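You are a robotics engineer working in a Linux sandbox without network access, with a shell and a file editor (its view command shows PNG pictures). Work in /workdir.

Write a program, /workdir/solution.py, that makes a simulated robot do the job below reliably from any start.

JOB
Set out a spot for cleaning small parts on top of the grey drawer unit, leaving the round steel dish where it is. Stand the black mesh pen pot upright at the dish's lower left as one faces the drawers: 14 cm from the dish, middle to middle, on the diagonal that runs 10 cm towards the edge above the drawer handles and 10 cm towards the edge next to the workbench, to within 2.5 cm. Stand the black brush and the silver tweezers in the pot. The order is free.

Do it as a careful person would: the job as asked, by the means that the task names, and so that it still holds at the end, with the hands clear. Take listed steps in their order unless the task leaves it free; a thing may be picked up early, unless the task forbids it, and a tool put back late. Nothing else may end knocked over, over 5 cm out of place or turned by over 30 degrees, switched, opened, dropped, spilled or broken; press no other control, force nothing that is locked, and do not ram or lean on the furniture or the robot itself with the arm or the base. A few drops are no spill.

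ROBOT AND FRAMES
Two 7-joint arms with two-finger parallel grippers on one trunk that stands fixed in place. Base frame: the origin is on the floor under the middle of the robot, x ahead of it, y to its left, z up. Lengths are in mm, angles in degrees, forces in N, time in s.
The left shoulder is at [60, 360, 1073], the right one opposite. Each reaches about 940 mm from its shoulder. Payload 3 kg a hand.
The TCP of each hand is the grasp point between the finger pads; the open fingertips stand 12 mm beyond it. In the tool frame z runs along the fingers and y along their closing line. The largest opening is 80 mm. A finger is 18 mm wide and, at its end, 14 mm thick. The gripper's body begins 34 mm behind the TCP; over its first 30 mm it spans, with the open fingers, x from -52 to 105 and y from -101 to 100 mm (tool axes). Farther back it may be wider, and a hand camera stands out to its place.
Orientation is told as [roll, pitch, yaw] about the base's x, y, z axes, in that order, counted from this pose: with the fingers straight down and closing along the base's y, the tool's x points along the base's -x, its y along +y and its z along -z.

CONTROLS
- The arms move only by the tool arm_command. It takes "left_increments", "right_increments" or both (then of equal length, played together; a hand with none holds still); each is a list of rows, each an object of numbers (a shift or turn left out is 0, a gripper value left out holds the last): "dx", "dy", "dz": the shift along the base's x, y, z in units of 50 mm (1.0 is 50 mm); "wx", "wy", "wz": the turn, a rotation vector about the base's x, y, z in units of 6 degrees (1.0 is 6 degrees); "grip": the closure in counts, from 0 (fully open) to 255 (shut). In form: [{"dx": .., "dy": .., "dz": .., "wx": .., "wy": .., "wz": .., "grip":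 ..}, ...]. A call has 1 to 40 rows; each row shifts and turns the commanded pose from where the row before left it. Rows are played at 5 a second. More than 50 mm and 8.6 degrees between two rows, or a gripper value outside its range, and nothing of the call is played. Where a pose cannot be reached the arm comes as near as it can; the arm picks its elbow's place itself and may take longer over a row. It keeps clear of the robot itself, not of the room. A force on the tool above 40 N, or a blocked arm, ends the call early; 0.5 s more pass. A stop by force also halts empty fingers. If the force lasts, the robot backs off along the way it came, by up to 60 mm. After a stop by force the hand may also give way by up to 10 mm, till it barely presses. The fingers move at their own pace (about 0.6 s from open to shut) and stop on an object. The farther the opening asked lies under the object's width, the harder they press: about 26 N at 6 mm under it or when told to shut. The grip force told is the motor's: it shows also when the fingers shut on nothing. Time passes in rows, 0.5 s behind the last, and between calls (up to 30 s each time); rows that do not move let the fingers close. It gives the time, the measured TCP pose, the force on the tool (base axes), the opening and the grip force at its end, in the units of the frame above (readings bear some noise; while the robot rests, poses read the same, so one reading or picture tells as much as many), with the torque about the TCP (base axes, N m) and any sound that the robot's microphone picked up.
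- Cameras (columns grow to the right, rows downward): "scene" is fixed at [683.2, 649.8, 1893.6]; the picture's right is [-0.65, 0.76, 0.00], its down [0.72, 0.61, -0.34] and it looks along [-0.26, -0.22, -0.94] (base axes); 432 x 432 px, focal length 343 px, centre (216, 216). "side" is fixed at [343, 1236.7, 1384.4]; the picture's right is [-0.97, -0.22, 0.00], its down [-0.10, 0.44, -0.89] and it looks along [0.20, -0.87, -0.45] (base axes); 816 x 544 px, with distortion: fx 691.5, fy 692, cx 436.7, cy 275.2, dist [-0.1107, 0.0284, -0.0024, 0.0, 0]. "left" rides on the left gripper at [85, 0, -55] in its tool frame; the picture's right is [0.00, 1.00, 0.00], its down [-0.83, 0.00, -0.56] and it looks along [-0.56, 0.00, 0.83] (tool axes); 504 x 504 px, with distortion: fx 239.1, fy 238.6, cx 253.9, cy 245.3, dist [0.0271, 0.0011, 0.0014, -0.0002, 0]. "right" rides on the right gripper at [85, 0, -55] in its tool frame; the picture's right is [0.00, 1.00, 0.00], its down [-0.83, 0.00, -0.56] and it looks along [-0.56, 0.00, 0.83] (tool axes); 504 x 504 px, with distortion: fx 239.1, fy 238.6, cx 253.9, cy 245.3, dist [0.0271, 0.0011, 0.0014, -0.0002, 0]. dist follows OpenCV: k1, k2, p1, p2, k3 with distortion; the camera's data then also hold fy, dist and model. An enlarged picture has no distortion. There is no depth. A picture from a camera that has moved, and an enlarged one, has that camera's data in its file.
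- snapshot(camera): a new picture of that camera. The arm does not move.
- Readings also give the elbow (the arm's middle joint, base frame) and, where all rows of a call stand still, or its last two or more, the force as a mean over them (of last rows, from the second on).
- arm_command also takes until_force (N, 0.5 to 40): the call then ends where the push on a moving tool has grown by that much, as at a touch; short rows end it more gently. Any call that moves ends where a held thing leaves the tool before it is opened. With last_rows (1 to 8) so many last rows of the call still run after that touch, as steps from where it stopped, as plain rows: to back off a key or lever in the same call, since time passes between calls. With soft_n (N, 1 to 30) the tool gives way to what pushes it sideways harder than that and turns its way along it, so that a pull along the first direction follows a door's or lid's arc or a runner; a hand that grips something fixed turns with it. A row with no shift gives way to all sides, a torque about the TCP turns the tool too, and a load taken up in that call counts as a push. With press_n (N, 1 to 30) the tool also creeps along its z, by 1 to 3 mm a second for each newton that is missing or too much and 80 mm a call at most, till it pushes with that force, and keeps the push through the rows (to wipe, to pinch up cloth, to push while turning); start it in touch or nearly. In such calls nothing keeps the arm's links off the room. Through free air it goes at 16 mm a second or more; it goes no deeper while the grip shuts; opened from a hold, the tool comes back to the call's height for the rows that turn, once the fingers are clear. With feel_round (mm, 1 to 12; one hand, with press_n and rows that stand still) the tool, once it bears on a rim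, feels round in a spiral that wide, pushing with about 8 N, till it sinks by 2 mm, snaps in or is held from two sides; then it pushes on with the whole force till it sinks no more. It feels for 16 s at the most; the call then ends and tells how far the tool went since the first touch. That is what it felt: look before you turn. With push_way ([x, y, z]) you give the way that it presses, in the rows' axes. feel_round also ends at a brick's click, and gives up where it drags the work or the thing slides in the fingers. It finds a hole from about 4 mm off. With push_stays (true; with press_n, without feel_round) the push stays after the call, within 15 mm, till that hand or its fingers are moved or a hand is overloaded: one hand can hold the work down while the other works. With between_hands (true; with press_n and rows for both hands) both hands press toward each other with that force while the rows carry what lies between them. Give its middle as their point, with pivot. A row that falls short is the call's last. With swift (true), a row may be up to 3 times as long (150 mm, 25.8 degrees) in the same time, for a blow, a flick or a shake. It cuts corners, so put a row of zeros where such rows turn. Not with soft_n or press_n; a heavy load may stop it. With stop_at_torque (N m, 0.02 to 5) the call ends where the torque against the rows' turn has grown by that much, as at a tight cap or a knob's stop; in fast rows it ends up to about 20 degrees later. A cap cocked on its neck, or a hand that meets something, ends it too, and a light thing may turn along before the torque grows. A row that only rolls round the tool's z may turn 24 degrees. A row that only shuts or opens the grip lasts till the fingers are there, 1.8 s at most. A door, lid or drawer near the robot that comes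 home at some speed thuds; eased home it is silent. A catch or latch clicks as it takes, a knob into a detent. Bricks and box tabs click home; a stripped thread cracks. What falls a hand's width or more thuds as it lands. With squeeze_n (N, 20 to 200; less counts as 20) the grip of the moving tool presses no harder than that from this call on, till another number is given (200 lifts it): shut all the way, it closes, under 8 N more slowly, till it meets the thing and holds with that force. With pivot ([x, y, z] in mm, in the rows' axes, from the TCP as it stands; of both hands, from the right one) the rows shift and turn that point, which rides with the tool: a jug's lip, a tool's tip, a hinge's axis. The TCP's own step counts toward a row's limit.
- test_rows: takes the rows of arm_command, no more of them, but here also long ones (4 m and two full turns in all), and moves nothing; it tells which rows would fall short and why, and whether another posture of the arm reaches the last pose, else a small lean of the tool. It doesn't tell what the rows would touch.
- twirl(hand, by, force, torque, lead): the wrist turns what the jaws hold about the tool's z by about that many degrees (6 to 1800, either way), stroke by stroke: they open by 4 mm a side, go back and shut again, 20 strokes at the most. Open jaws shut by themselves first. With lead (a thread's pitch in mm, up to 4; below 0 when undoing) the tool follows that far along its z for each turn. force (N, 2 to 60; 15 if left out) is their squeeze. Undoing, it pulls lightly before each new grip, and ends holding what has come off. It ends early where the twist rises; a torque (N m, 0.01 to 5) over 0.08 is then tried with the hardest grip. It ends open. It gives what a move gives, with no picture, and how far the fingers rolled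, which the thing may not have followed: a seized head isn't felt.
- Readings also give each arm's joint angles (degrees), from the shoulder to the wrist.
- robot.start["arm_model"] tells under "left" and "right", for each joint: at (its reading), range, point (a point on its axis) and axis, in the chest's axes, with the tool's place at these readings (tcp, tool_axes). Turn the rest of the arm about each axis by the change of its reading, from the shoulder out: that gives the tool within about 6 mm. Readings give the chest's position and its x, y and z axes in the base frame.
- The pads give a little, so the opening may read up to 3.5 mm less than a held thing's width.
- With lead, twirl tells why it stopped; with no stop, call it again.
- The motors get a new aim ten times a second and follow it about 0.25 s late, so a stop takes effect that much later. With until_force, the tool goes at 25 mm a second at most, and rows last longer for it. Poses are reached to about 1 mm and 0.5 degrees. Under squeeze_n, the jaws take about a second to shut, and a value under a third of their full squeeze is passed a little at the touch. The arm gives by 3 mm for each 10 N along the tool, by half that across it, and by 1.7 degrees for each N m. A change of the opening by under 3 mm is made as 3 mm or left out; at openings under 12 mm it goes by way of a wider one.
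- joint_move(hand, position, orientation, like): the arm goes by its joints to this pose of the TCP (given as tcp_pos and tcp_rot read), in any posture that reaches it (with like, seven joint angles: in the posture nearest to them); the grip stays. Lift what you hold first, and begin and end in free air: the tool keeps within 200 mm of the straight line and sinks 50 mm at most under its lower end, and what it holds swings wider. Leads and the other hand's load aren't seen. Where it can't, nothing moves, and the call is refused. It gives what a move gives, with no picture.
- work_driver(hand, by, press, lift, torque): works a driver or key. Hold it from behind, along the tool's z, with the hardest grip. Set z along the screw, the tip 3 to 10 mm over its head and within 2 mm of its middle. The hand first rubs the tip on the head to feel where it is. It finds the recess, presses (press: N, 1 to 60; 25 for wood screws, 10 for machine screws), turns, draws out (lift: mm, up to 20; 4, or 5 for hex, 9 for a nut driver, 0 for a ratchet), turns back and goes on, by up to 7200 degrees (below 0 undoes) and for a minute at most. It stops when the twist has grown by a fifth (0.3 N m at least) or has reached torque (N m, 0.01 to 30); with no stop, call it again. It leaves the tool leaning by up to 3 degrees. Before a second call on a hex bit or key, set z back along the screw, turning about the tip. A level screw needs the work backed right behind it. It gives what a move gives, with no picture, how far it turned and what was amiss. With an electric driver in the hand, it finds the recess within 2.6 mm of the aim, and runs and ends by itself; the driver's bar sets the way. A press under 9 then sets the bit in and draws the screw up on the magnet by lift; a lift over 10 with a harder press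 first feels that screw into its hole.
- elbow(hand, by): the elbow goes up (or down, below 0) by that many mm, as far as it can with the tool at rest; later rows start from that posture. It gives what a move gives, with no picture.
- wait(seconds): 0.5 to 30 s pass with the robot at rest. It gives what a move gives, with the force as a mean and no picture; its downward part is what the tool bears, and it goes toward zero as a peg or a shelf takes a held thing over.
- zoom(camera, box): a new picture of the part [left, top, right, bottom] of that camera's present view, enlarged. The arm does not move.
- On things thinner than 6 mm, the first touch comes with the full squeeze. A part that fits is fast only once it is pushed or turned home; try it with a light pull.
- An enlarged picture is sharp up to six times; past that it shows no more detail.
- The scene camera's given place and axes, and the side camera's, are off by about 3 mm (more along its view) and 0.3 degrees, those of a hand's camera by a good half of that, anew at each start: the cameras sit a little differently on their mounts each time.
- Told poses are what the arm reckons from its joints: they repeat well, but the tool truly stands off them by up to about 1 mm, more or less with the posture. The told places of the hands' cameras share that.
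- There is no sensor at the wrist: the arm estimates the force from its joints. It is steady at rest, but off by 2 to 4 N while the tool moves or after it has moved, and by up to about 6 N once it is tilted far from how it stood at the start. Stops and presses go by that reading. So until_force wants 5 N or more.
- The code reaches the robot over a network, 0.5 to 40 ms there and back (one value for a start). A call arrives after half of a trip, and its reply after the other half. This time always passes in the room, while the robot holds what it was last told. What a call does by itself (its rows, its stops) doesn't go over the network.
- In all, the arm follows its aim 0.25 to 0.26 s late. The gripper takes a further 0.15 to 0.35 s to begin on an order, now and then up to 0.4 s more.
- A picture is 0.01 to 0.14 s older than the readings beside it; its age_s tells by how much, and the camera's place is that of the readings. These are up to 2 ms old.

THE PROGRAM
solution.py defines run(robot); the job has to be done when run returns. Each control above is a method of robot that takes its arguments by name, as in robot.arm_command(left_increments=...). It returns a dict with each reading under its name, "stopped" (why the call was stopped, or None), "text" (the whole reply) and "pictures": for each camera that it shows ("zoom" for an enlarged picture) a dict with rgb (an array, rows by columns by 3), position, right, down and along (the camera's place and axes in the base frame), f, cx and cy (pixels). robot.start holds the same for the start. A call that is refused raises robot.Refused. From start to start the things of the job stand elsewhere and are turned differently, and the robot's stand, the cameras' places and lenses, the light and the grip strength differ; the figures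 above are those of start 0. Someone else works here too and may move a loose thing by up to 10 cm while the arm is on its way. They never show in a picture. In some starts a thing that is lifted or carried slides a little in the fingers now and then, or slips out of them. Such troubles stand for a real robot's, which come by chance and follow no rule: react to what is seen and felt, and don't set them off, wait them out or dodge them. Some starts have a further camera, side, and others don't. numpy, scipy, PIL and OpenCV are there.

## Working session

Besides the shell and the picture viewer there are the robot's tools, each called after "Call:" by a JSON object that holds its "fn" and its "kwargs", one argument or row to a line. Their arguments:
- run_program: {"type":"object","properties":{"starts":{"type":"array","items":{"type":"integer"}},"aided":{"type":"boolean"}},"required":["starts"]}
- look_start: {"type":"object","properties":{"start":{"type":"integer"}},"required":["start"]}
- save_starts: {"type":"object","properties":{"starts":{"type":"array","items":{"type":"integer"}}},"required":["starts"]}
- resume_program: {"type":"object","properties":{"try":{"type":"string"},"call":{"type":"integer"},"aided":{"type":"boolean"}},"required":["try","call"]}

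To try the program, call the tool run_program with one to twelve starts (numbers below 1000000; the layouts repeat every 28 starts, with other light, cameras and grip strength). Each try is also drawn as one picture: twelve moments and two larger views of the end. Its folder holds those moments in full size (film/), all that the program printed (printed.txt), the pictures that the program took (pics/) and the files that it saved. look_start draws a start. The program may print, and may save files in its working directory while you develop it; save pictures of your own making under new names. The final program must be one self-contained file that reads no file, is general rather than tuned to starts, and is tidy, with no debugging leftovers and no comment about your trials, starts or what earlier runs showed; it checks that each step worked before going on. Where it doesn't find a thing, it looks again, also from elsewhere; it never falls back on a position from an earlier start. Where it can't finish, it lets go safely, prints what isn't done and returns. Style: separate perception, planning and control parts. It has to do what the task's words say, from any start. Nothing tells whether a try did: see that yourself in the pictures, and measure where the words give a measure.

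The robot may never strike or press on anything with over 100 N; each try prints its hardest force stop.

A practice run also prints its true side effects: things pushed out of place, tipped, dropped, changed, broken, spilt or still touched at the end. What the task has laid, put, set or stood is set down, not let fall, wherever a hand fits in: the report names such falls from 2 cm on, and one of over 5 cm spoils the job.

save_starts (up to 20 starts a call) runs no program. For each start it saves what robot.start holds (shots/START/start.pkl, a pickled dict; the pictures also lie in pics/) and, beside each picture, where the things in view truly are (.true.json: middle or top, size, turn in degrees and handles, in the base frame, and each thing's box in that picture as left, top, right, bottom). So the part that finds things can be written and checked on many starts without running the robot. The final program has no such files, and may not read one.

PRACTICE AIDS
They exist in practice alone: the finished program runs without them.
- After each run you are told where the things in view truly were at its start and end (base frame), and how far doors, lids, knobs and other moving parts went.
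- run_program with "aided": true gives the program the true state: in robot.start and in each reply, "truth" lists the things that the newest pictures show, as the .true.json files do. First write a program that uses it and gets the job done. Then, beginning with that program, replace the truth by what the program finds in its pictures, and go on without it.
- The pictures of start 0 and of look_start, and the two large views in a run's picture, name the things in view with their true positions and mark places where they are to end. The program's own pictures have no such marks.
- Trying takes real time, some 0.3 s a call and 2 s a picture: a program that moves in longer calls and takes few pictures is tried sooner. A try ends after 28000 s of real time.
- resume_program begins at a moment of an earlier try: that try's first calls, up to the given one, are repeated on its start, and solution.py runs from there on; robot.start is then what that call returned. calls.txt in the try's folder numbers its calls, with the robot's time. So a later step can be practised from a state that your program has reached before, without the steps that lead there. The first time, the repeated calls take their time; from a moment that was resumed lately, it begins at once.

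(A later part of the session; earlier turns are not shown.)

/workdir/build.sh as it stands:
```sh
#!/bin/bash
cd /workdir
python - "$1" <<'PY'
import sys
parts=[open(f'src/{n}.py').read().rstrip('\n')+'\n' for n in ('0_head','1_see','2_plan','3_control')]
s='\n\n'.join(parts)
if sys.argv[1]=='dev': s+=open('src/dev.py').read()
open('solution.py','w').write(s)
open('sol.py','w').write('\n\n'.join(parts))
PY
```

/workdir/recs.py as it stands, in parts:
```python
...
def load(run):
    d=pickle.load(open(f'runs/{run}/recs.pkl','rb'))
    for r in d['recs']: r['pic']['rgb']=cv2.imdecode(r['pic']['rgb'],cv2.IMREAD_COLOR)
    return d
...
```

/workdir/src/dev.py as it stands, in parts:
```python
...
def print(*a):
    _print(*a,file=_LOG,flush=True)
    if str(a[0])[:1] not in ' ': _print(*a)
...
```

```bash
cd /workdir && cut -c1-220 runs/010_start1/log.txt | head -120
```

```text
   top: c=[728.2, -103.5] h=135.0 s=0.90
  pic#0 scene
  pic#1 left
  pic#2 right
   top: c=[728.1, -103.5] h=135.0 s=0.90
 STEP survey []
  pic#3 scene zoom
   dish near [728.0, -103.0] r400: [682.5, -83.7] s=0.82
  pic#4 scene zoom
   dish near [682.0, -84.0] r30: [681.5, -86.3] s=0.82
   pot near [728.0, -103.0] r400: [686.3, 57.1] s=0.78
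  pic#5 scene zoom
   pot near [686.0, 57.0] r30: [685.0, 56.8] s=0.79
  pic#6 scene zoom
   brush near [587.0, 38.0] r135: c=[560.7, -56.2] h=107.4 s=0.18
  pic#7 scene zoom
   brush near [710.0, 162.0] r135: c=[722.4, 33.5] h=30.0 s=0.11
  pic#8 scene zoom
   brush near [463.0, -86.0] r135: c=[560.3, -54.9] h=107.4 s=0.18
  pic#9 scene zoom
   brush near [728.0, -103.0] r135: c=[653.6, -242.5] h=1.0 s=0.87
  pic#10 scene zoom
   brush near [654.0, -243.0] r30: c=[654.2, -242.7] h=1.2 s=0.84
   tweezers near [587.0, 38.0] r135: c=[551.8, -57.0] h=107.9 s=0.73
  pic#11 scene zoom
   tweezers near [552.0, -57.0] r30: c=[551.4, -56.4] h=107.8 s=0.72
 plans S0 3 [('r', 1.03), ('r', 1.12), ('l', 1.55)] -> ([0], Pinch(along=16.0, pitch=25.0, flipped=False, opening=36.0)) cpu 9.8
 STEP stand_in_pot ['tweezers', '']
 t=139.4 r n=15  pose=[564.9, -98.6, 891.7, -72.2, -0.3, 25.0] q=[-11, 22, 34, 124, 21, 38, 77] F=[-0.2, 1.2, -1.6] open=35.8  
  pic#12 right
   tweezers near [551.0, -56.0] r25: c=[553.4, -63.0] h=108.6 s=0.65
 t=141.1 r n=3  pose=[566.9, -104.5, 838.2, -71.6, 0.1, 25.2] q=[-10, 29, 32, 124, 20, 32, 74] F=[-0.7, 2.9, -1.2] open=35.8  
  pic#13 right
   tweezers near [553.0, -63.0] r25: c=[554.0, -65.2] h=108.3 s=0.58
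 t=144.4 r n=11 UF pose=[568.0, -106.6, 816.7, -71.7, 0.2, 24.7] q=[-8, 32, 31, 124, 19, 29, 74] F=[-0.3, 2.0, -1.4] open=35.8  
  pic#14 right
   tweezers near [554.0, -65.0] r25: c=[553.2, -61.8] h=108.7 s=0.55
 t=146.1 r n=1  pose=[568.1, -106.7, 816.8, -71.7, 0.2, 24.7] q=[-8, 32, 31, 124, 19, 29, 74] F=[-0.2, 2.1, -1.1] open=5.1  
 plans S1 47 [('r', 1.05), ('r', 1.12), ('r', 1.18), ('r', 1.29)] -> ([0], None) cpu 12.1
 t=147.9 r n=3  pose=[568.3, -106.8, 842.1, -71.7, 0.3, 24.7] q=[-9, 29, 32, 124, 20, 32, 74] F=[-1.4, 2.0, -2.1] open=5.1  
 t=153.2 r n=24  pose=[700.4, 54.9, 1014.6, 14.9, 0.0, -47.1] q=[21, 29, 11, 99, -71, 16, 77] F=[-0.3, 1.6, 2.0] open=5.1  
  pic#15 right
   pot near [687.0, 50.0] r10: [688.1, 51.6] s=0.96
 t=154.0 r n=1  pose=[701.3, 55.3, 1014.6, 14.9, 0.0, -47.1] q=[21, 30, 11, 98, -70, 16, 76] F=[0.0, 2.0, 2.0] open=5.1  
 t=158.7 r n=21 UF pose=[691.3, 53.9, 915.6, 14.8, -0.5, -47.3] q=[27, 38, 3, 96, -91, 12, 99] F=[0.3, 1.3, 0.3] open=5.1  
 t=159.6 r n=1  pose=[691.3, 53.8, 915.5, 14.9, -0.2, -47.7] q=[28, 38, 3, 96, -92, 12, 101] F=[0.4, 1.7, 0.8] open=14.1  
 t=160.9 r n=3  pose=[655.8, 43.7, 969.4, 14.9, -0.4, -47.5] q=[27, 27, 4, 106, -88, 13, 97] F=[1.7, 0.5, 1.5] open=14.1  
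 STEP survey []
 plans S2 4 [('r', 0.41), ('r', 0.9), ('r', 20.59), ('r', 21.06)] -> ([0], None) cpu 12.2
 t=164.8 r n=17  pose=[329.1, -378.8, 1179.5, 0.1, 0.2, -0.2] q=[12, -55, -11, 147, -9, 87, 6] F=[0.1, 1.0, -1.2] open=14.1  
  pic#16 scene zoom
   dish near [683.0, -93.0] r30: [683.1, -92.2] s=0.82
  pic#17 scene zoom
   pot near [688.0, 52.0] r30: [687.1, 50.6] s=0.83
   mouth change 394
  pic#18 scene zoom
   brush near [656.0, -249.0] r30: c=[656.2, -249.1] h=1.0 s=0.84
  pic#19 scene zoom
   tweezers near [587.0, 38.0] r135: c=[443.3, 31.2] h=45.2 s=0.30
  pic#20 scene zoom
   tweezers near [710.0, 162.0] r135: c=[606.2, 195.1] h=45.1 s=0.27
  pic#21 scene zoom
   tweezers near [463.0, -86.0] r135: c=[383.8, -29.3] h=45.9 s=0.32
  pic#22 scene zoom
   tweezers near [728.0, -103.0] r135: c=[668.6, -238.4] h=0.2 s=0.22
  pic#23 scene zoom
   tweezers near [852.0, 20.0] r135: c=[836.9, 152.4] h=135.2 s=0.21
  pic#24 scene zoom
   tweezers near [604.0, -227.0] r135: c=[669.1, -262.0] h=1.6 s=0.22
  pic#25 scene zoom
   tweezers near [870.0, -245.0] r135: c=[945.9, -309.2] h=44.0 s=0.20
  pic#26 scene zoom
   tweezers near [993.0, -121.0] r135: c=[1074.1, -82.3] h=134.9 s=0.20
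  pic#27 scene zoom
   tweezers near [746.0, -369.0] r135: c=[669.1, -238.9] h=0.3 s=0.22
 plans S3 4 [('r', 0.87), ('l', 0.72), ('r', 1.11), ('l', 0.98)] -> ([0], Pinch(along=16.0, pitch=30.0, flipped=False, opening=36.0)) cpu 29.7
 STEP stand_in_pot ['brush', '']
 t=188.6 r n=27  pose=[610.5, -249.5, 891.5, -178.8, -0.1, 30.3] q=[37, 17, -27, 142, -14, -8, -154] F=[1.4, 1.2, 1.8] open=36.2  
  pic#28 right
   brush near [656.0, -249.0] r25: c=[655.1, -245.1] h=-0.0 s=0.83
 t=189.8 r n=3  pose=[608.3, -245.0, 837.8, 179.7, 0.0, 30.0] q=[37, 27, -26, 141, -12, -14, -150] F=[0.9, 0.0, 1.3] open=36.2  
  pic#29 right
   brush near [655.0, -245.0] r25: c=[656.1, -245.0] h=0.4 s=0.81
 t=192.7 r n=11 UF pose=[609.3, -244.6, 817.1, -179.3, 0.0, 29.9] q=[35, 30, -24, 139, -14, -17, -150] F=[0.2, 0.4, 0.2] open=36.2  
  pic#30 right
   brush near [656.0, -245.0] r25: c=[657.0, -244.7] h=0.7 s=0.81
 t=194.0 r n=1  pose=[609.3, -244.8, 817.2, -179.3, 0.0, 29.9] q=[35, 30, -24, 139, -14, -17, -150] F=[0.3, 0.2, 0.3] open=11.5  
 plans S4 53 [('r', 3.62), ('r', 3.82), ('r', 3.83), ('r', 3.84)] -> ([0], None) cpu 30.8
 t=195.8 r n=3  pose=[609.4, -244.8, 842.2, -179.3, 0.0, 29.9] q=[36, 26, -25, 141, -14, -14, -150] F=[0.1, 1.2, 0.5] open=11.5  
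 t=200.5 r n=21  pose=[679.9, 34.4, 1023.2, 120.2, 0.2, -50.3] q=[24, 43, -5, 69, 53, 85, -114] F=[-2.2, 1.5, -1.8] open=11.5  
  pic#31 right
   pot near [687.0, 51.0] r10: [689.4, 53.9] s=0.93
 t=201.2 r n=1  pose=[681.3, 36.9, 1022.2, 119.7, 0.1, -49.7] q=[24, 43, -5, 69, 53, 84, -113] F=[-1.3, 1.7, -2.2] open=11.5  
 t=205.8 r n=20 UF pose=[682.9, 35.6, 922.8, 119.8, -0.2, -50.1] q=[25, 50, -5, 71, 55, 78, -120] F=[-1.2, 2.2, -0.5] open=11.5  
 t=207.2 r n=1  pose=[682.9, 35.6, 922.7, 120.3, -0.2, -50.1] q=[25, 50, -5, 70, 55, 79, -120] F=[-1.1, 2.9, -0.1] open=20.5  
 t=208.3 r n=3  pose=[702.4, 2.0, 974.1, 120.2, -0.1, -50.1] q=[21, 48, -6, 66, 53, 85, -118] F=[-0.1, 3.7, -2.9] open=20.5  
 STEP survey []
 plans S5 8 [('r', 0.57), ('r', 0.71), ('r', 1.05), ('r', 1.18)] -> ([0], None) cpu 30.9
 t=212.9 r n=20  pose=[329.2, -379.3, 1179.6, 0.2, -0.1, -0.1] q=[-4, -54, 0, 147, 0, 87, -4] F=[-0.8, 1.3, -0.3] open=20.5  
  pic#32 scene zoom
   dish near [683.0, -92.0] r30: [683.7, -92.5] s=0.81
  pic#33 scene zoom
   pot near [689.0, 54.0] r30: [686.9, 51.4] s=0.77
   mouth change 1504
  pic#34 scene zoom
   brush near [587.0, 38.0] r135: c=[625.0, -62.8] h=42.0 s=0.12
  pic#35 scene zoom
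   brush near [710.0, 162.0] r135: c=[706.9, 91.2] h=4.1 s=0.11
  pic#36 scene zoom
   brush near [463.0, -86.0] r135: c=[380.9, -133.7] h=-45.0 s=0.21
  pic#37 scene zoom
   brush near [728.0, -103.0] r135: c=[627.9, -57.8] h=37.0 s=0.12
  pic#38 scene zoom
   brush near [852.0, 20.0] r135: c=[736.9, -56.3] h=144.4 s=0.11
  pic#39 scene zoom
   brush near [604.0, -227.0] r135: c=[615.0, -91.0] h=106.4 s=0.12
  pic#40 scene zoom
   brush near [870.0, -245.0] r135: c=[743.6, -102.4] h=68.6 s=0.11
  pic#41 scene zoom
   brush near [993.0, -121.0] r135: c=[1081.5, -81.1] h=-45.0 s=0.21
```

View /workdir/runs/010_start1/film.png

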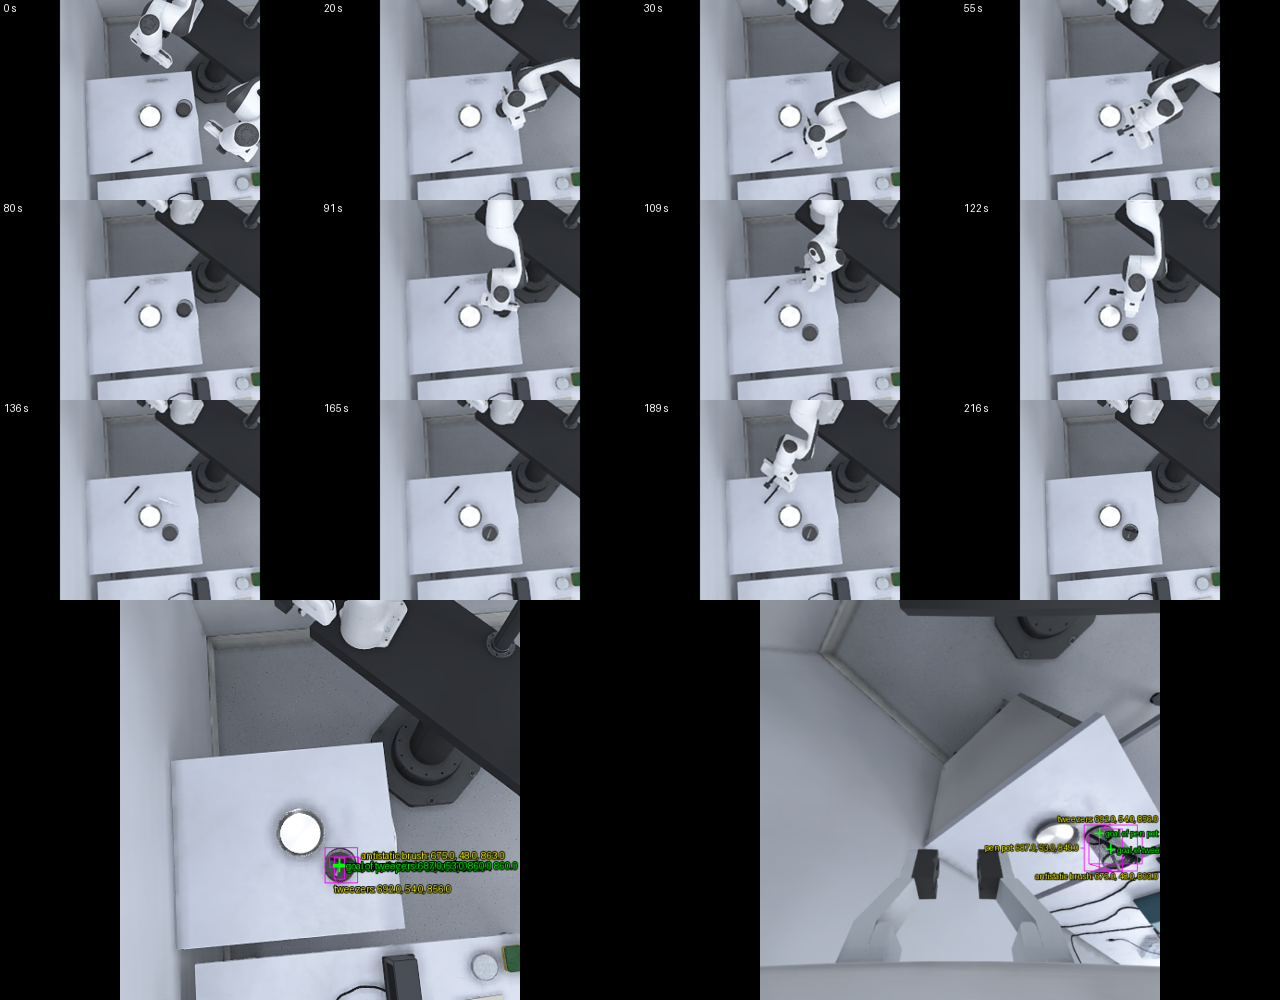

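```bash
cd /workdir && ./build.sh dev && tail -3 solution.py && cat sb.py
```

```text
        for r in _RECS:
            r['pic']=dict(r['pic']); r['pic']['rgb']=cv2.imencode('.png',r['pic']['rgb'])[1]
        _pk.dump(dict(start={k:v for k,v in robot.start.items() if k!='pictures'},recs=_RECS,states=_STATES),open('recs.pkl','wb'))
import sys,re,glob
for run in sys.argv[1:]:
    L=[l for l in open(f'runs/{run}/log.txt').read().split('\n')]
    print('==',run,' '.join(re.sub(r"[\[\]', ]+",'',l[6:]).replace('stand_in_pot','IN:').replace('lay_handier','LAY:').replace('rake_free','RAKE:')[:14] if 'STEP' in l else '!' for l in L if ('STEP' in l and 'survey' not in l) or l.startswith('Setback')))
    for i,l in enumerate(L):
        if l.startswith(('Setback','Not done','CRASH')):
            prev=[x for x in L[:i] if 'pic#' not in x][-2:]; pic=[x for x in L[:i] if 'pic#' in x][-1].split()[0]
            kind=re.search('brush|tweezers|pot',[x for x in L[:i] if 'STEP' in x and 'survey' not in x][-1].replace('in_pot',''))[0]
            last=[x for x in L[:i] if f'   {kind} near' in x and float(x[-4:])>0.5][-1]
            nxt=[x for x in L[i:] if f'   {kind} near' in x and float(x[-4:])>0.5][:1]
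            t=[x for x in L[:i] if x.startswith(' t=')][-1]
            f=lambda x:x.split(':')[1].strip()
            print('  ',l[9:42],pic,re.search(r'pose=(\[.*?\])',t)[1],re.search(r'open=\S+',t)[0],'| was',f(last),'| now',[f(x) for x in nxt],'|',f(prev[-1]) if 'near' in prev[-1] else '')
```

Call:
{"fn": "run_program", "kwargs": {
  "starts": [28,29,30,31,32,33,34,35,36,37,38,39]
}}

```text
start 28: the program ran to its end; ended at 183 s after 163 calls; force stops 0; side effects: none; picture: runs/011_start28/film.png
truly, at the start (base frame, mm): pen pot middle [346.0, 257.0, 849.0], turned 73.0 degrees; top of the drawer unit top [540.0, 440.0, 800.0], turned 180.0 degrees; antistatic brush middle [625.0, 664.0, 809.0], turned -28.0 degrees; tweezers middle [375.0, 520.0, 803.0], turned 117.0 degrees; steel parts dish middle [525.0, 277.0, 815.0], turned 180.0 degrees
truly, at the end (base frame, mm): pen pot middle [429.0, 374.0, 849.0], turned 15.0 degrees; top of the drawer unit top [540.0, 440.0, 800.0], turned 180.0 degrees; antistatic brush middle [439.0, 375.0, 863.0], turned -82.0 degrees; tweezers middle [430.0, 373.0, 855.0], turned 102.0 degrees; steel parts dish middle [525.0, 277.0, 815.0], turned 180.0 degrees
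truly, parts that move: top drawer slides from 0 (shut) to 475 (open) mm: 0 at the start, 0 to 0 on the way, 0 at the end; second drawer slides from 0 (shut) to 475 (open) mm: 0 at the start, 0 to 0 on the way, 0 at the end; extractor key slides from 0 (shut) to 2 (open) mm: -0 at the start, -0 to -0 on the way, -0 at the end; extractor fan turns from 0 (shut) to 360 (open) degrees: -0 at the start, -0 to -0 on the way, -0 at the end; third drawer slides from 0 (shut) to 475 (open) mm: 0 at the start, 0 to 0 on the way, 0 at the end
Setback: the tweezers is no longer where it was

start 29: the program ran to its end; ended at 177 s after 127 calls; force stops 0; side effects: none; picture: runs/011_start29/film.png
truly, at the start (base frame, mm): pen pot middle [540.0, 28.0, 849.0], turned 24.0 degrees; top of the drawer unit top [728.0, -106.0, 800.0], turned 135.0 degrees; antistatic brush middle [878.0, 19.0, 809.0], turned 154.0 degrees; tweezers middle [501.0, -192.0, 803.0], turned -45.0 degrees; extractor fan middle [830.0, 372.0, 896.0], turned to -0.0 degrees (shut 0.0, open 360.0); fume extractor middle [827.0, 375.0, 890.0], turned -135.0 degrees; extractor key middle [764.0, 356.0, 828.0], slid to -0.0 (shut 0.0, open 2.0); steel parts dish middle [684.0, -86.0, 815.0], turned 135.0 degrees; alcohol pad tin middle [647.0, 506.0, 809.0], turned -135.0 degrees
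truly, at the end (base frame, mm): pen pot middle [682.0, 53.0, 849.0], turned 29.0 degrees; top of the drawer unit top [728.0, -106.0, 800.0], turned 135.0 degrees; antistatic brush middle [673.0, 57.0, 863.0], turned 68.0 degrees; tweezers middle [682.0, 54.0, 855.0], turned -108.0 degrees
truly, parts that move: extractor fan turns from 0 (shut) to 360 (open) degrees: -0 at the start, -0 to -0 on the way, -0 at the end; extractor key slides from 0 (shut) to 2 (open) mm: -0 at the start, -0 to -0 on the way, -0 at the end; top drawer slides from 0 (shut) to 475 (open) mm: 0 at the start, 0 to 0 on the way, 0 at the end; second drawer slides from 0 (shut) to 475 (open) mm: 0 at the start, 0 to 0 on the way, 0 at the end; third drawer slides from 0 (shut) to 475 (open) mm: 0 at the start, 0 to 0 on the way, 0 at the end
Setback: the brush is no longer where it was

start 30: the program ran to its end; ended at 118 s after 96 calls; force stops 0; side effects: none; picture: runs/011_start30/film.png
truly, at the start (base frame, mm): pen pot middle [422.0, -165.0, 849.0], turned 130.0 degrees; top of the drawer unit top [658.0, -106.0, 800.0], turned 135.0 degrees; antistatic brush middle [777.0, -211.0, 809.0], turned 91.0 degrees; tweezers middle [486.0, -260.0, 803.0], turned -76.0 degrees; steel parts dish middle [643.0, -136.0, 815.0], turned 135.0 degrees
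truly, at the end (base frame, mm): pen pot middle [645.0, 5.0, 849.0], turned 135.0 degrees; top of the drawer unit top [658.0, -106.0, 800.0], turned 135.0 degrees; antistatic brush middle [651.0, 0.0, 863.0], turned 53.0 degrees; tweezers middle [653.0, 15.0, 859.0], turned -128.0 degrees; sponge middle [495.0, 566.0, 816.0]
truly, parts that move: top drawer slides from 0 (shut) to 475 (open) mm: 0 at the start, 0 to 0 on the way, 0 at the end; second drawer slides from 0 (shut) to 475 (open) mm: 0 at the start, 0 to 0 on the way, 0 at the end; extractor key slides from 0 (shut) to 2 (open) mm: -0 at the start, -0 to -0 on the way, -0 at the end; extractor fan turns from 0 (shut) to 360 (open) degrees: -0 at the start, -0 to -0 on the way, -0 at the end; third drawer slides from 0 (shut) to 475 (open) mm: 0 at the start, 0 to 0 on the way, 0 at the end

start 31: the program ran to its end; ended at 136 s after 105 calls; force stops 0; side effects: none; picture: runs/011_start31/film.png
truly, at the start (base frame, mm): pen pot middle [407.0, -4.0, 849.0], turned -140.0 degrees; top of the drawer unit top [658.0, -106.0, 800.0], turned 135.0 degrees; antistatic brush middle [650.0, 137.0, 809.0], turned -171.0 degrees; tweezers middle [328.0, -68.0, 803.0], turned 155.0 degrees; extractor fan middle [759.0, 372.0, 896.0], turned to -0.0 degrees (shut 0.0, open 360.0); extractor key middle [693.0, 356.0, 828.0], slid to -0.0 (shut 0.0, open 2.0); fume extractor middle [757.0, 375.0, 890.0], turned -135.0 degrees; steel parts dish middle [585.0, -144.0, 815.0], turned 135.0 degrees; alcohol pad tin middle [576.0, 506.0, 809.0], turned -135.0 degrees
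truly, at the end (base frame, mm): pen pot middle [586.0, -7.0, 849.0], turned -133.0 degrees; top of the drawer unit top [658.0, -106.0, 800.0], turned 135.0 degrees; antistatic brush middle [577.0, -5.0, 863.0], turned -104.0 degrees; tweezers middle [588.0, -7.0, 855.0], turned -128.0 degrees; sponge middle [495.0, 566.0, 816.0]
truly, parts that move: extractor fan turns from 0 (shut) to 360 (open) degrees: -0 at the start, -0 to -0 on the way, -0 at the end; extractor key slides from 0 (shut) to 2 (open) mm: -0 at the start, -0 to -0 on the way, -0 at the end; top drawer slides from 0 (shut) to 475 (open) mm: 0 at the start, 0 to 0 on the way, 0 at the end; second drawer slides from 0 (shut) to 475 (open) mm: 0 at the start, 0 to 0 on the way, 0 at the end; third drawer slides from 0 (shut) to 475 (open) mm: 0 at the start, 0 to 0 on the way, 0 at the end; temperature dial turns from 0 (shut) to 250 (open) degrees: 0 at the start, 0 to 0 on the way, 0 at the end
Setback: the brush is no longer where it was

start 32: the program ran to its end; ended at 183 s after 133 calls; force stops 0; side effects: none; picture: runs/011_start32/film.png
truly, at the start (base frame, mm): pen pot middle [429.0, -224.0, 849.0], turned -13.0 degrees; top of the drawer unit top [658.0, -177.0, 800.0], turned 135.0 degrees; antistatic brush middle [748.0, 4.0, 809.0], turned -139.0 degrees; tweezers middle [645.0, 41.0, 803.0], turned 170.0 degrees; extractor fan middle [759.0, 301.0, 896.0], turned to -0.0 degrees (shut 0.0, open 360.0); fume extractor middle [757.0, 304.0, 890.0], turned -135.0 degrees; steel parts dish middle [670.0, -262.0, 815.0], turned 135.0 degrees; extractor key middle [693.0, 286.0, 828.0], slid to -0.0 (shut 0.0, open 2.0)
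truly, at the end (base frame, mm): pen pot middle [672.0, -120.0, 849.0], turned -13.0 degrees; top of the drawer unit top [658.0, -177.0, 800.0], turned 135.0 degrees; antistatic brush middle [667.0, -105.0, 864.0], turned 14.0 degrees; tweezers middle [673.0, -122.0, 855.0], turned 89.0 degrees; sponge middle [495.0, 495.0, 816.0]; alcohol pad tin middle [576.0, 435.0, 809.0], turned -135.0 degrees
truly, parts that move: extractor fan turns from 0 (shut) to 360 (open) degrees: -0 at the start, -0 to -0 on the way, -0 at the end; extractor key slides from 0 (shut) to 2 (open) mm: -0 at the start, -0 to -0 on the way, -0 at the end; top drawer slides from 0 (shut) to 475 (open) mm: 0 at the start, 0 to 0 on the way, 0 at the end; second drawer slides from 0 (shut) to 475 (open) mm: 0 at the start, 0 to 0 on the way, 0 at the end; third drawer slides from 0 (shut) to 475 (open) mm: 0 at the start, 0 to 0 on the way, 0 at the end; temperature dial turns from 0 (shut) to 250 (open) degrees: 0 at the start, 0 to 0 on the way, 0 at the end

start 33: the program ran to its end; ended at 150 s after 113 calls; force stops 0; side effects: none; picture: runs/011_start33/film.png
truly, at the start (base frame, mm): pen pot middle [462.0, -34.0, 849.0], turned -40.0 degrees; top of the drawer unit top [658.0, -106.0, 800.0], turned 135.0 degrees; antistatic brush middle [713.0, 135.0, 809.0], turned 156.0 degrees; tweezers middle [557.0, 84.0, 803.0], turned 63.0 degrees; extractor fan middle [759.0, 372.0, 896.0], turned to -0.0 degrees (shut 0.0, open 360.0); extractor key middle [693.0, 356.0, 828.0], slid to -0.0 (shut 0.0, open 2.0); fume extractor middle [757.0, 375.0, 890.0], turned -135.0 degrees; steel parts dish middle [653.0, -181.0, 815.0], turned 135.0 degrees;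 alcohol pad tin middle [576.0, 506.0, 809.0], turned -135.0 degrees
truly, at the end (base frame, mm): pen pot middle [653.0, -42.0, 849.0], turned -38.0 degrees; top of the drawer unit top [658.0, -106.0, 800.0], turned 135.0 degrees; antistatic brush middle [659.0, -36.0, 862.0], turned 139.0 degrees; tweezers middle [652.0, -54.0, 858.0], turned 83.0 degrees; sponge middle [495.0, 566.0, 816.0]
truly, parts that move: extractor fan turns from 0 (shut) to 360 (open) degrees: -0 at the start, -0 to -0 on the way, -0 at the end; extractor key slides from 0 (shut) to 2 (open) mm: -0 at the start, -0 to -0 on the way, -0 at the end; top drawer slides from 0 (shut) to 475 (open) mm: 0 at the start, 0 to 0 on the way, 0 at the end; second drawer slides from 0 (shut) to 475 (open) mm: 0 at the start, 0 to 0 on the way, 0 at the end; third drawer slides from 0 (shut) to 475 (open) mm: 0 at the start, 0 to 0 on the way, 0 at the end

start 34: the program ran to its end; ended at 192 s after 154 calls; force stops 0; side effects: none; picture: runs/011_start34/film.png
truly, at the start (base frame, mm): pen pot middle [492.0, -112.0, 849.0], turned 75.0 degrees; top of the drawer unit top [693.0, -141.0, 800.0], turned 135.0 degrees; antistatic brush middle [836.0, -316.0, 809.0], turned -98.0 degrees; tweezers middle [592.0, 143.0, 803.0], turned -10.0 degrees; steel parts dish middle [692.0, -187.0, 815.0], turned 135.0 degrees; fume extractor middle [792.0, 339.0, 890.0], turned -135.0 degrees; extractor key middle [728.0, 321.0, 828.0], slid to -0.0 (shut 0.0, open 2.0)
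truly, at the end (base frame, mm): pen pot middle [693.0, -47.0, 849.0], turned 78.0 degrees; top of the drawer unit top [693.0, -141.0, 800.0], turned 135.0 degrees; antistatic brush middle [700.0, -61.0, 866.0], turned 8.0 degrees; tweezers middle [694.0, -50.0, 855.0], turned 179.0 degrees; sponge middle [530.0, 530.0, 816.0]
truly, parts that move: extractor key slides from 0 (shut) to 2 (open) mm: -0 at the start, -0 to -0 on the way, -0 at the end; top drawer slides from 0 (shut) to 475 (open) mm: 0 at the start, 0 to 0 on the way, 0 at the end; second drawer slides from 0 (shut) to 475 (open) mm: 0 at the start, 0 to 0 on the way, 0 at the end; extractor fan turns from 0 (shut) to 360 (open) degrees: -0 at the start, -0 to -0 on the way, -0 at the end; third drawer slides from 0 (shut) to 475 (open) mm: 0 at the start, 0 to 0 on the way, 0 at the end
Setback: the right hand did not arrive (stopped in row 7 (right hand): the held thing left the tool; the commanded pose is now the measured one)
Setback: the right hand did not arrive (stopped in row 3 (right hand): the held thing left the tool; the commanded pose is now the measured one)

start 35: the program ran to its end; ended at 193 s after 143 calls; force stops 0; side effects: none; picture: runs/011_start35/film.png
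truly, at the start (base frame, mm): pen pot middle [409.0, -105.0, 849.0], turned -124.0 degrees; top of the drawer unit top [622.0, -141.0, 800.0], turned 135.0 degrees; antistatic brush middle [653.0, 68.0, 809.0], turned -130.0 degrees; tweezers middle [457.0, 51.0, 803.0], turned 63.0 degrees; steel parts dish middle [551.0, -200.0, 815.0], turned 135.0 degrees; extractor fan middle [724.0, 337.0, 896.0], turned to -0.0 degrees (shut 0.0, open 360.0); fume extractor middle [721.0, 339.0, 890.0], turned -135.0 degrees; extractor key middle [658.0, 321.0, 828.0], slid to -0.0 (shut 0.0, open 2.0)
truly, at the end (base frame, mm): pen pot middle [552.0, -61.0, 849.0], turned -124.0 degrees; top of the drawer unit top [622.0, -141.0, 800.0], turned 135.0 degrees; antistatic brush middle [539.0, -53.0, 865.0], turned -142.0 degrees; tweezers middle [540.0, -66.0, 859.0], turned 31.0 degrees; sponge middle [460.0, 530.0, 816.0]; alcohol pad tin middle [541.0, 470.0, 809.0], turned -135.0 degrees
truly, parts that move: extractor fan turns from 0 (shut) to 360 (open) degrees: -0 at the start, -0 to -0 on the way, -0 at the end; extractor key slides from 0 (shut) to 2 (open) mm: -0 at the start, -0 to -0 on the way, -0 at the end; top drawer slides from 0 (shut) to 475 (open) mm: 0 at the start, 0 to 0 on the way, 0 at the end; second drawer slides from 0 (shut) to 475 (open) mm: 0 at the start, 0 to 0 on the way, 0 at the end; third drawer slides from 0 (shut) to 475 (open) mm: 0 at the start, 0 to 0 on the way, 0 at the end
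Setback: the brush is no longer where it was

start 36: the program ran to its end; ended at 135 s after 107 calls; force stops 0; side effects: none; picture: runs/011_start36/film.png
truly, at the start (base frame, mm): pen pot middle [437.0, -171.0, 849.0], turned -114.0 degrees; top of the drawer unit top [658.0, -106.0, 800.0], turned 135.0 degrees; antistatic brush middle [745.0, -248.0, 809.0], turned -145.0 degrees; tweezers middle [388.0, -10.0, 803.0], turned -76.0 degrees; steel parts dish middle [681.0, -16.0, 815.0], turned 135.0 degrees; extractor fan middle [759.0, 372.0, 896.0], turned to -0.0 degrees (shut 0.0, open 360.0)
truly, at the end (base frame, mm): pen pot middle [680.0, 124.0, 849.0], turned -141.0 degrees; top of the drawer unit top [658.0, -106.0, 800.0], turned 135.0 degrees; antistatic brush middle [672.0, 133.0, 864.0], turned 52.0 degrees; tweezers middle [681.0, 126.0, 855.0], turned -118.0 degrees; sponge middle [495.0, 566.0, 816.0]
truly, parts that move: extractor fan turns from 0 (shut) to 360 (open) degrees: -0 at the start, -0 to -0 on the way, -0 at the end; top drawer slides from 0 (shut) to 475 (open) mm: 0 at the start, 0 to 0 on the way, 0 at the end; second drawer slides from 0 (shut) to 475 (open) mm: 0 at the start, 0 to 0 on the way, 0 at the end; extractor key slides from 0 (shut) to 2 (open) mm: -0 at the start, -0 to -0 on the way, -0 at the end; temperature dial turns from 0 (shut) to 250 (open) degrees: 0 at the start, 0 to 0 on the way, 0 at the end; third drawer slides from 0 (shut) to 475 (open) mm: 0 at the start, 0 to 0 on the way, 0 at the end
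Setback: the brush is no longer where it was

start 37: the program ran to its end; ended at 220 s after 177 calls; force stops 0; side effects: none; picture: runs/011_start37/film.png
truly, at the start (base frame, mm): pen pot middle [421.0, -175.0, 849.0], turned 117.0 degrees; top of the drawer unit top [658.0, -106.0, 800.0], turned 135.0 degrees; antistatic brush middle [834.0, -244.0, 809.0], turned -84.0 degrees; tweezers middle [323.0, -79.0, 803.0], turned -120.0 degrees; extractor fan middle [759.0, 372.0, 896.0], turned to -0.0 degrees (shut 0.0, open 360.0); fume extractor middle [757.0, 375.0, 890.0], turned -135.0 degrees; extractor key middle [693.0, 356.0, 828.0], slid to -0.0 (shut 0.0, open 2.0); steel parts dish middle [617.0, -115.0, 815.0], turned 135.0 degrees
truly, at the end (base frame, mm): pen pot middle [619.0, 23.0, 849.0], turned 120.0 degrees; top of the drawer unit top [658.0, -106.0, 800.0], turned 135.0 degrees; antistatic brush middle [614.0, 29.0, 862.0], turned 38.0 degrees; tweezers middle [622.0, 22.0, 855.0], turned -136.0 degrees; sponge middle [495.0, 566.0, 816.0]
truly, parts that move: extractor fan turns from 0 (shut) to 360 (open) degrees: -0 at the start, -0 to -0 on the way, -0 at the end; extractor key slides from 0 (shut) to 2 (open) mm: -0 at the start, -0 to -0 on the way, -0 at the end; top drawer slides from 0 (shut) to 475 (open) mm: 0 at the start, 0 to 0 on the way, 0 at the end; second drawer slides from 0 (shut) to 475 (open) mm: 0 at the start, 0 to 0 on the way, 0 at the end; third drawer slides from 0 (shut) to 475 (open) mm: 0 at the start, 0 to 0 on the way, 0 at the end
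Setback: the right hand did not arrive (stopped in row 7 (right hand): the held thing left the tool; the commanded pose is now the measured one)
Setback: the right hand did not arrive (stopped in row 7 (right hand): the held thing left the tool; the commanded pose is now the measured one)

start 38: the program ran to its end; ended at 177 s after 145 calls; force stops 0; side effects: none; picture: runs/011_start38/film.png
truly, at the start (base frame, mm): pen pot middle [436.0, -88.0, 849.0], turned 78.0 degrees; top of the drawer unit top [658.0, -106.0, 800.0], turned 135.0 degrees; antistatic brush middle [724.0, 75.0, 809.0], turned -175.0 degrees; tweezers middle [439.0, 47.0, 803.0], turned 121.0 degrees; steel parts dish middle [601.0, -187.0, 815.0], turned 135.0 degrees; fume extractor middle [757.0, 375.0, 890.0], turned -135.0 degrees; extractor key middle [693.0, 356.0, 828.0], slid to -0.0 (shut 0.0, open 2.0)
truly, at the end (base frame, mm): pen pot middle [605.0, -47.0, 849.0], turned 75.0 degrees; top of the drawer unit top [658.0, -106.0, 800.0], turned 135.0 degrees; antistatic brush middle [602.0, -37.0, 863.0], turned -163.0 degrees; tweezers middle [617.0, -46.0, 859.0], turned 179.0 degrees; sponge middle [495.0, 566.0, 816.0]
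truly, parts that move: extractor key slides from 0 (shut) to 2 (open) mm: -0 at the start, -0 to -0 on the way, -0 at the end; top drawer slides from 0 (shut) to 475 (open) mm: 0 at the start, 0 to 0 on the way, 0 at the end; second drawer slides from 0 (shut) to 475 (open) mm: 0 at the start, 0 to 0 on the way, 0 at the end; third drawer slides from 0 (shut) to 475 (open) mm: 0 at the start, 0 to 0 on the way, 0 at the end
Setback: the tweezers is no longer where it was

start 39: the program ran to its end; ended at 215 s after 168 calls; force stops 0; side effects: none; picture: runs/011_start39/film.png
truly, at the start (base frame, mm): pen pot middle [471.0, -75.0, 849.0], turned -91.0 degrees; top of the drawer unit top [693.0, -71.0, 800.0], turned 135.0 degrees; antistatic brush middle [631.0, 50.0, 809.0], turned -160.0 degrees; tweezers middle [369.0, 9.0, 803.0], turned 36.0 degrees; extractor fan middle [795.0, 408.0, 896.0], turned to -0.0 degrees (shut 0.0, open 360.0); extractor key middle [728.0, 392.0, 828.0], slid to -0.0 (shut 0.0, open 2.0); fume extractor middle [792.0, 410.0, 890.0], turned -135.0 degrees
truly, at the end (base frame, mm): pen pot middle [799.0, 42.0, 849.0], turned -32.0 degrees; top of the drawer unit top [693.0, -71.0, 800.0], turned 135.0 degrees; antistatic brush middle [801.0, 45.0, 858.0], turned 46.0 degrees; tweezers middle [808.0, 32.0, 859.0], turned 116.0 degrees
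truly, parts that move: extractor fan turns from 0 (shut) to 360 (open) degrees: -0 at the start, -0 to -0 on the way, -0 at the end; extractor key slides from 0 (shut) to 2 (open) mm: -0 at the start, -0 to -0 on the way, -0 at the end; top drawer slides from 0 (shut) to 475 (open) mm: 0 at the start, 0 to 0 on the way, 0 at the end; second drawer slides from 0 (shut) to 475 (open) mm: 0 at the start, 0 to 0 on the way, 0 at the end; third drawer slides from 0 (shut) to 475 (open) mm: 0 at the start, 0 to 0 on the way, 0 at the end
Setback: the left hand did not arrive (stopped in row 3 (left hand): the held thing left the tool; the commanded pose is now the measured one)
Setback: the left hand did not arrive (stopped in row 5 (left hand): the held thing left the tool; the commanded pose is now the measured one)
Setback: the left hand did not arrive (stopped in row 5 (left hand): the held thing left the tool; the commanded pose is now the measured one)
Setback: the left hand did not arrive (stopped in row 4 (left hand): the held thing left the tool; the commanded pose is now the measured one)
```

```bash
cd /workdir && python sb.py $(cd runs; ls -d 011_*) | cut -c1-260; grep -h "dish near" runs/011_start39/log.txt | tail -2; ls shots | tr '\n' ' '; python - <<'E'
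import json,glob
for f in glob.glob('/workdir/shots/11/pics/*.true.json'):
    for t in json.load(open(f)) if isinstance(json.load(open(f)),list) else json.load(open(f)).get('things',[]):
        if 'dish' in str(t)[:60]: print(f,t)
E
```

```text
== 011_start28 move_pot422.03 LAY:tweezers IN:tweezers ! IN:tweezers IN:brush
   the tweezers is no longer where i pic#31 [428.3, 563.8, 839.4, -30.5, 0.1, 34.8] open=36.5 | was c=[330.3, 580.3] h=148.6 s=0.85 | now ['c=[332.4, 579.1] h=148.4 s=0.82'] | c=[330.3, 580.3] h=148.6 s=0.85
== 011_start29 LAY:brush move_pot682.05 IN:tweezers IN:brush ! IN:brush
   the brush is no longer where it w pic#44 [610.3, -252.9, 838.0, -178.3, 0.1, 34.8] open=36.1 | was c=[658.8, -250.8] h=2.1 s=0.85 | now ['c=[622.8, -290.4] h=3.8 s=0.82'] | c=[623.1, -289.8] h=2.8 s=0.46
== 011_start30 move_pot639.04 IN:tweezers IN:brush
== 011_start31 move_pot585.01 IN:tweezers LAY:brush ! IN:brush
   the brush is no longer where it w pic#36 [648.0, 135.0, 836.8, 8.8, 0.0, -0.2] open=35.6 | was c=[607.6, 180.7] h=-0.0 s=0.62 | now ['c=[600.1, 190.2] h=-0.0 s=0.86'] | c=[607.6, 180.7] h=-0.0 s=0.62
== 011_start32 move_pot668.0- LAY:tweezers IN:tweezers LAY:brush IN:brush
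== 011_start33 move_pot651.0- LAY:tweezers IN:tweezers IN:brush
== 011_start34 move_pot696.0- IN:tweezers LAY:brush ! LAY:brush ! LAY:brush IN:brush
   the right hand did not arrive (st pic#41 [778.7, -303.9, 859.5, 51.0, -0.1, -0.5] open=0.0 | was c=[836.4, -315.1] h=83.1 s=0.76 | now ['c=[775.1, -333.8] h=61.1 s=0.87'] | 
   the right hand did not arrive (st pic#48 [800.7, -287.6, 837.7, 61.7, 0.0, 0.0] open=0.0 | was c=[778.4, -330.2] h=61.2 s=0.76 | now ['c=[775.6, -333.4] h=61.5 s=0.87'] | 
== 011_start35 move_pot549.0- LAY:tweezers IN:tweezers LAY:brush ! LAY:brush IN:brush
   the brush is no longer where it w pic#41 [653.8, 64.1, 835.6, -130.4, -0.1, 0.0] open=35.8 | was c=[653.6, 64.7] h=49.7 s=0.81 | now ['c=[606.1, 103.5] h=42.7 s=0.84'] | c=[597.6, 44.9] h=40.2 s=0.22
== 011_start36 move_pot678.01 IN:tweezers IN:brush ! IN:brush
   the brush is no longer where it w pic#37 [706.9, -273.9, 839.1, -144.5, -0.3, 39.8] open=36.6 | was c=[744.7, -246.0] h=35.4 s=0.84 | now ['c=[713.3, -307.4] h=36.2 s=0.81'] | c=[713.6, -302.5] h=35.7 s=0.35
== 011_start37 move_pot611.02 IN:tweezers ! IN:tweezers LAY:brush ! LAY:brush LAY:brush IN:brush
   the right hand did not arrive (st pic#25 [452.6, -13.5, 927.9, 54.6, 0.1, 8.1] open=0.0 | was c=[325.2, -76.8] h=-119.7 s=0.78 | now ['c=[419.6, -24.4] h=-124.3 s=0.74'] | 
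   the right hand did not arrive (st pic#50 [778.4, -154.2, 842.5, 71.7, 0.0, -14.5] open=0.0 | was c=[832.6, -229.3] h=96.1 s=0.77 | now ['c=[792.7, -212.6] h=80.4 s=0.84'] | 
== 011_start38 move_pot601.0- IN:tweezers ! LAY:tweezers IN:tweezers LAY:brush IN:brush
   the tweezers is no longer where i pic#19 [461.8, 9.4, 838.2, -59.1, 0.2, 24.7] open=36.2 | was c=[439.4, 46.7] h=120.4 s=0.70 | now ['c=[434.4, -1.0] h=117.3 s=0.83'] | c=[421.6, 20.2] h=118.2 s=0.38
== 011_start39 move_pot799.04 IN:tweezers ! IN:tweezers IN:brush ! IN:brush ! IN:brush ! IN:brush
   the left hand did not arrive (sto pic#19 [331.9, -17.0, 840.8, -143.7, 0.0, 35.3] open=0.0 | was c=[367.6, 9.6] h=36.1 s=0.72 | now ['c=[370.7, 9.6] h=36.9 s=0.79'] | 
   the left hand did not arrive (sto pic#42 [620.4, 30.6, 892.3, -142.6, -0.1, 22.7] open=0.0 | was c=[630.0, 50.3] h=20.7 s=0.87 | now ['c=[656.6, 61.4] h=29.2 s=0.87'] | 
   the left hand did not arrive (sto pic#49 [641.0, 35.1, 888.9, -136.8, 0.0, 23.3] open=0.0 | was c=[653.4, 61.3] h=28.8 s=0.87 | now ['c=[671.7, 56.3] h=25.2 s=0.70'] | 
   the left hand did not arrive (sto pic#56 [650.3, 33.7, 884.4, -142.6, 0.0, 24.8] open=0.0 | was c=[670.1, 57.2] h=24.8 s=0.70 | now ['c=[698.7, 49.1] h=52.1 s=0.67'] | 
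   dish near [799.0, -100.0] r30: [799.3, -100.2] s=0.78
   dish near [799.0, -100.0] r30: [799.3, -100.2] s=0.78
0 1 10 11 12 13 14 15 16 17 18 19 2 3 4 5 6 7 8 9 /workdir/shots/11/pics/000_side.true.json {'name': 'steel parts dish', 'centre': [795.0, -100.0, 815.0], 'size': [130.0, 127.0, 30.0], 'yaw': 135.0, 'tilt': 0, 'foot_top_z': [800.0, 830.0], 'box': [232, 339, 311, 382]}
/workdir/shots/11/pics/000_scene.true.json {'name': 'steel parts dish', 'centre': [795.0, -100.0, 815.0], 'size': [130.0, 127.0, 30.0], 'yaw': 135.0, 'tilt': 0, 'foot_top_z': [800.0, 830.0], 'box': [279, 234, 325, 280]}
/workdir/shots/11/pics/000_right.true.json {'name': 'steel parts dish', 'centre': [795.0, -100.0, 815.0], 'size': [130.0, 127.0, 30.0], 'yaw': 135.0, 'tilt': 0, 'foot_top_z': [800.0, 830.0], 'box': [278, 214, 344, 269]}
/workdir/shots/11/pics/000_left.true.json {'name': 'steel parts dish', 'centre': [795.0, -100.0, 815.0], 'size': [130.0, 127.0, 30.0], 'yaw': 135.0, 'tilt': 0, 'foot_top_z': [800.0, 830.0], 'box': [67, 254, 137, 304]}
```

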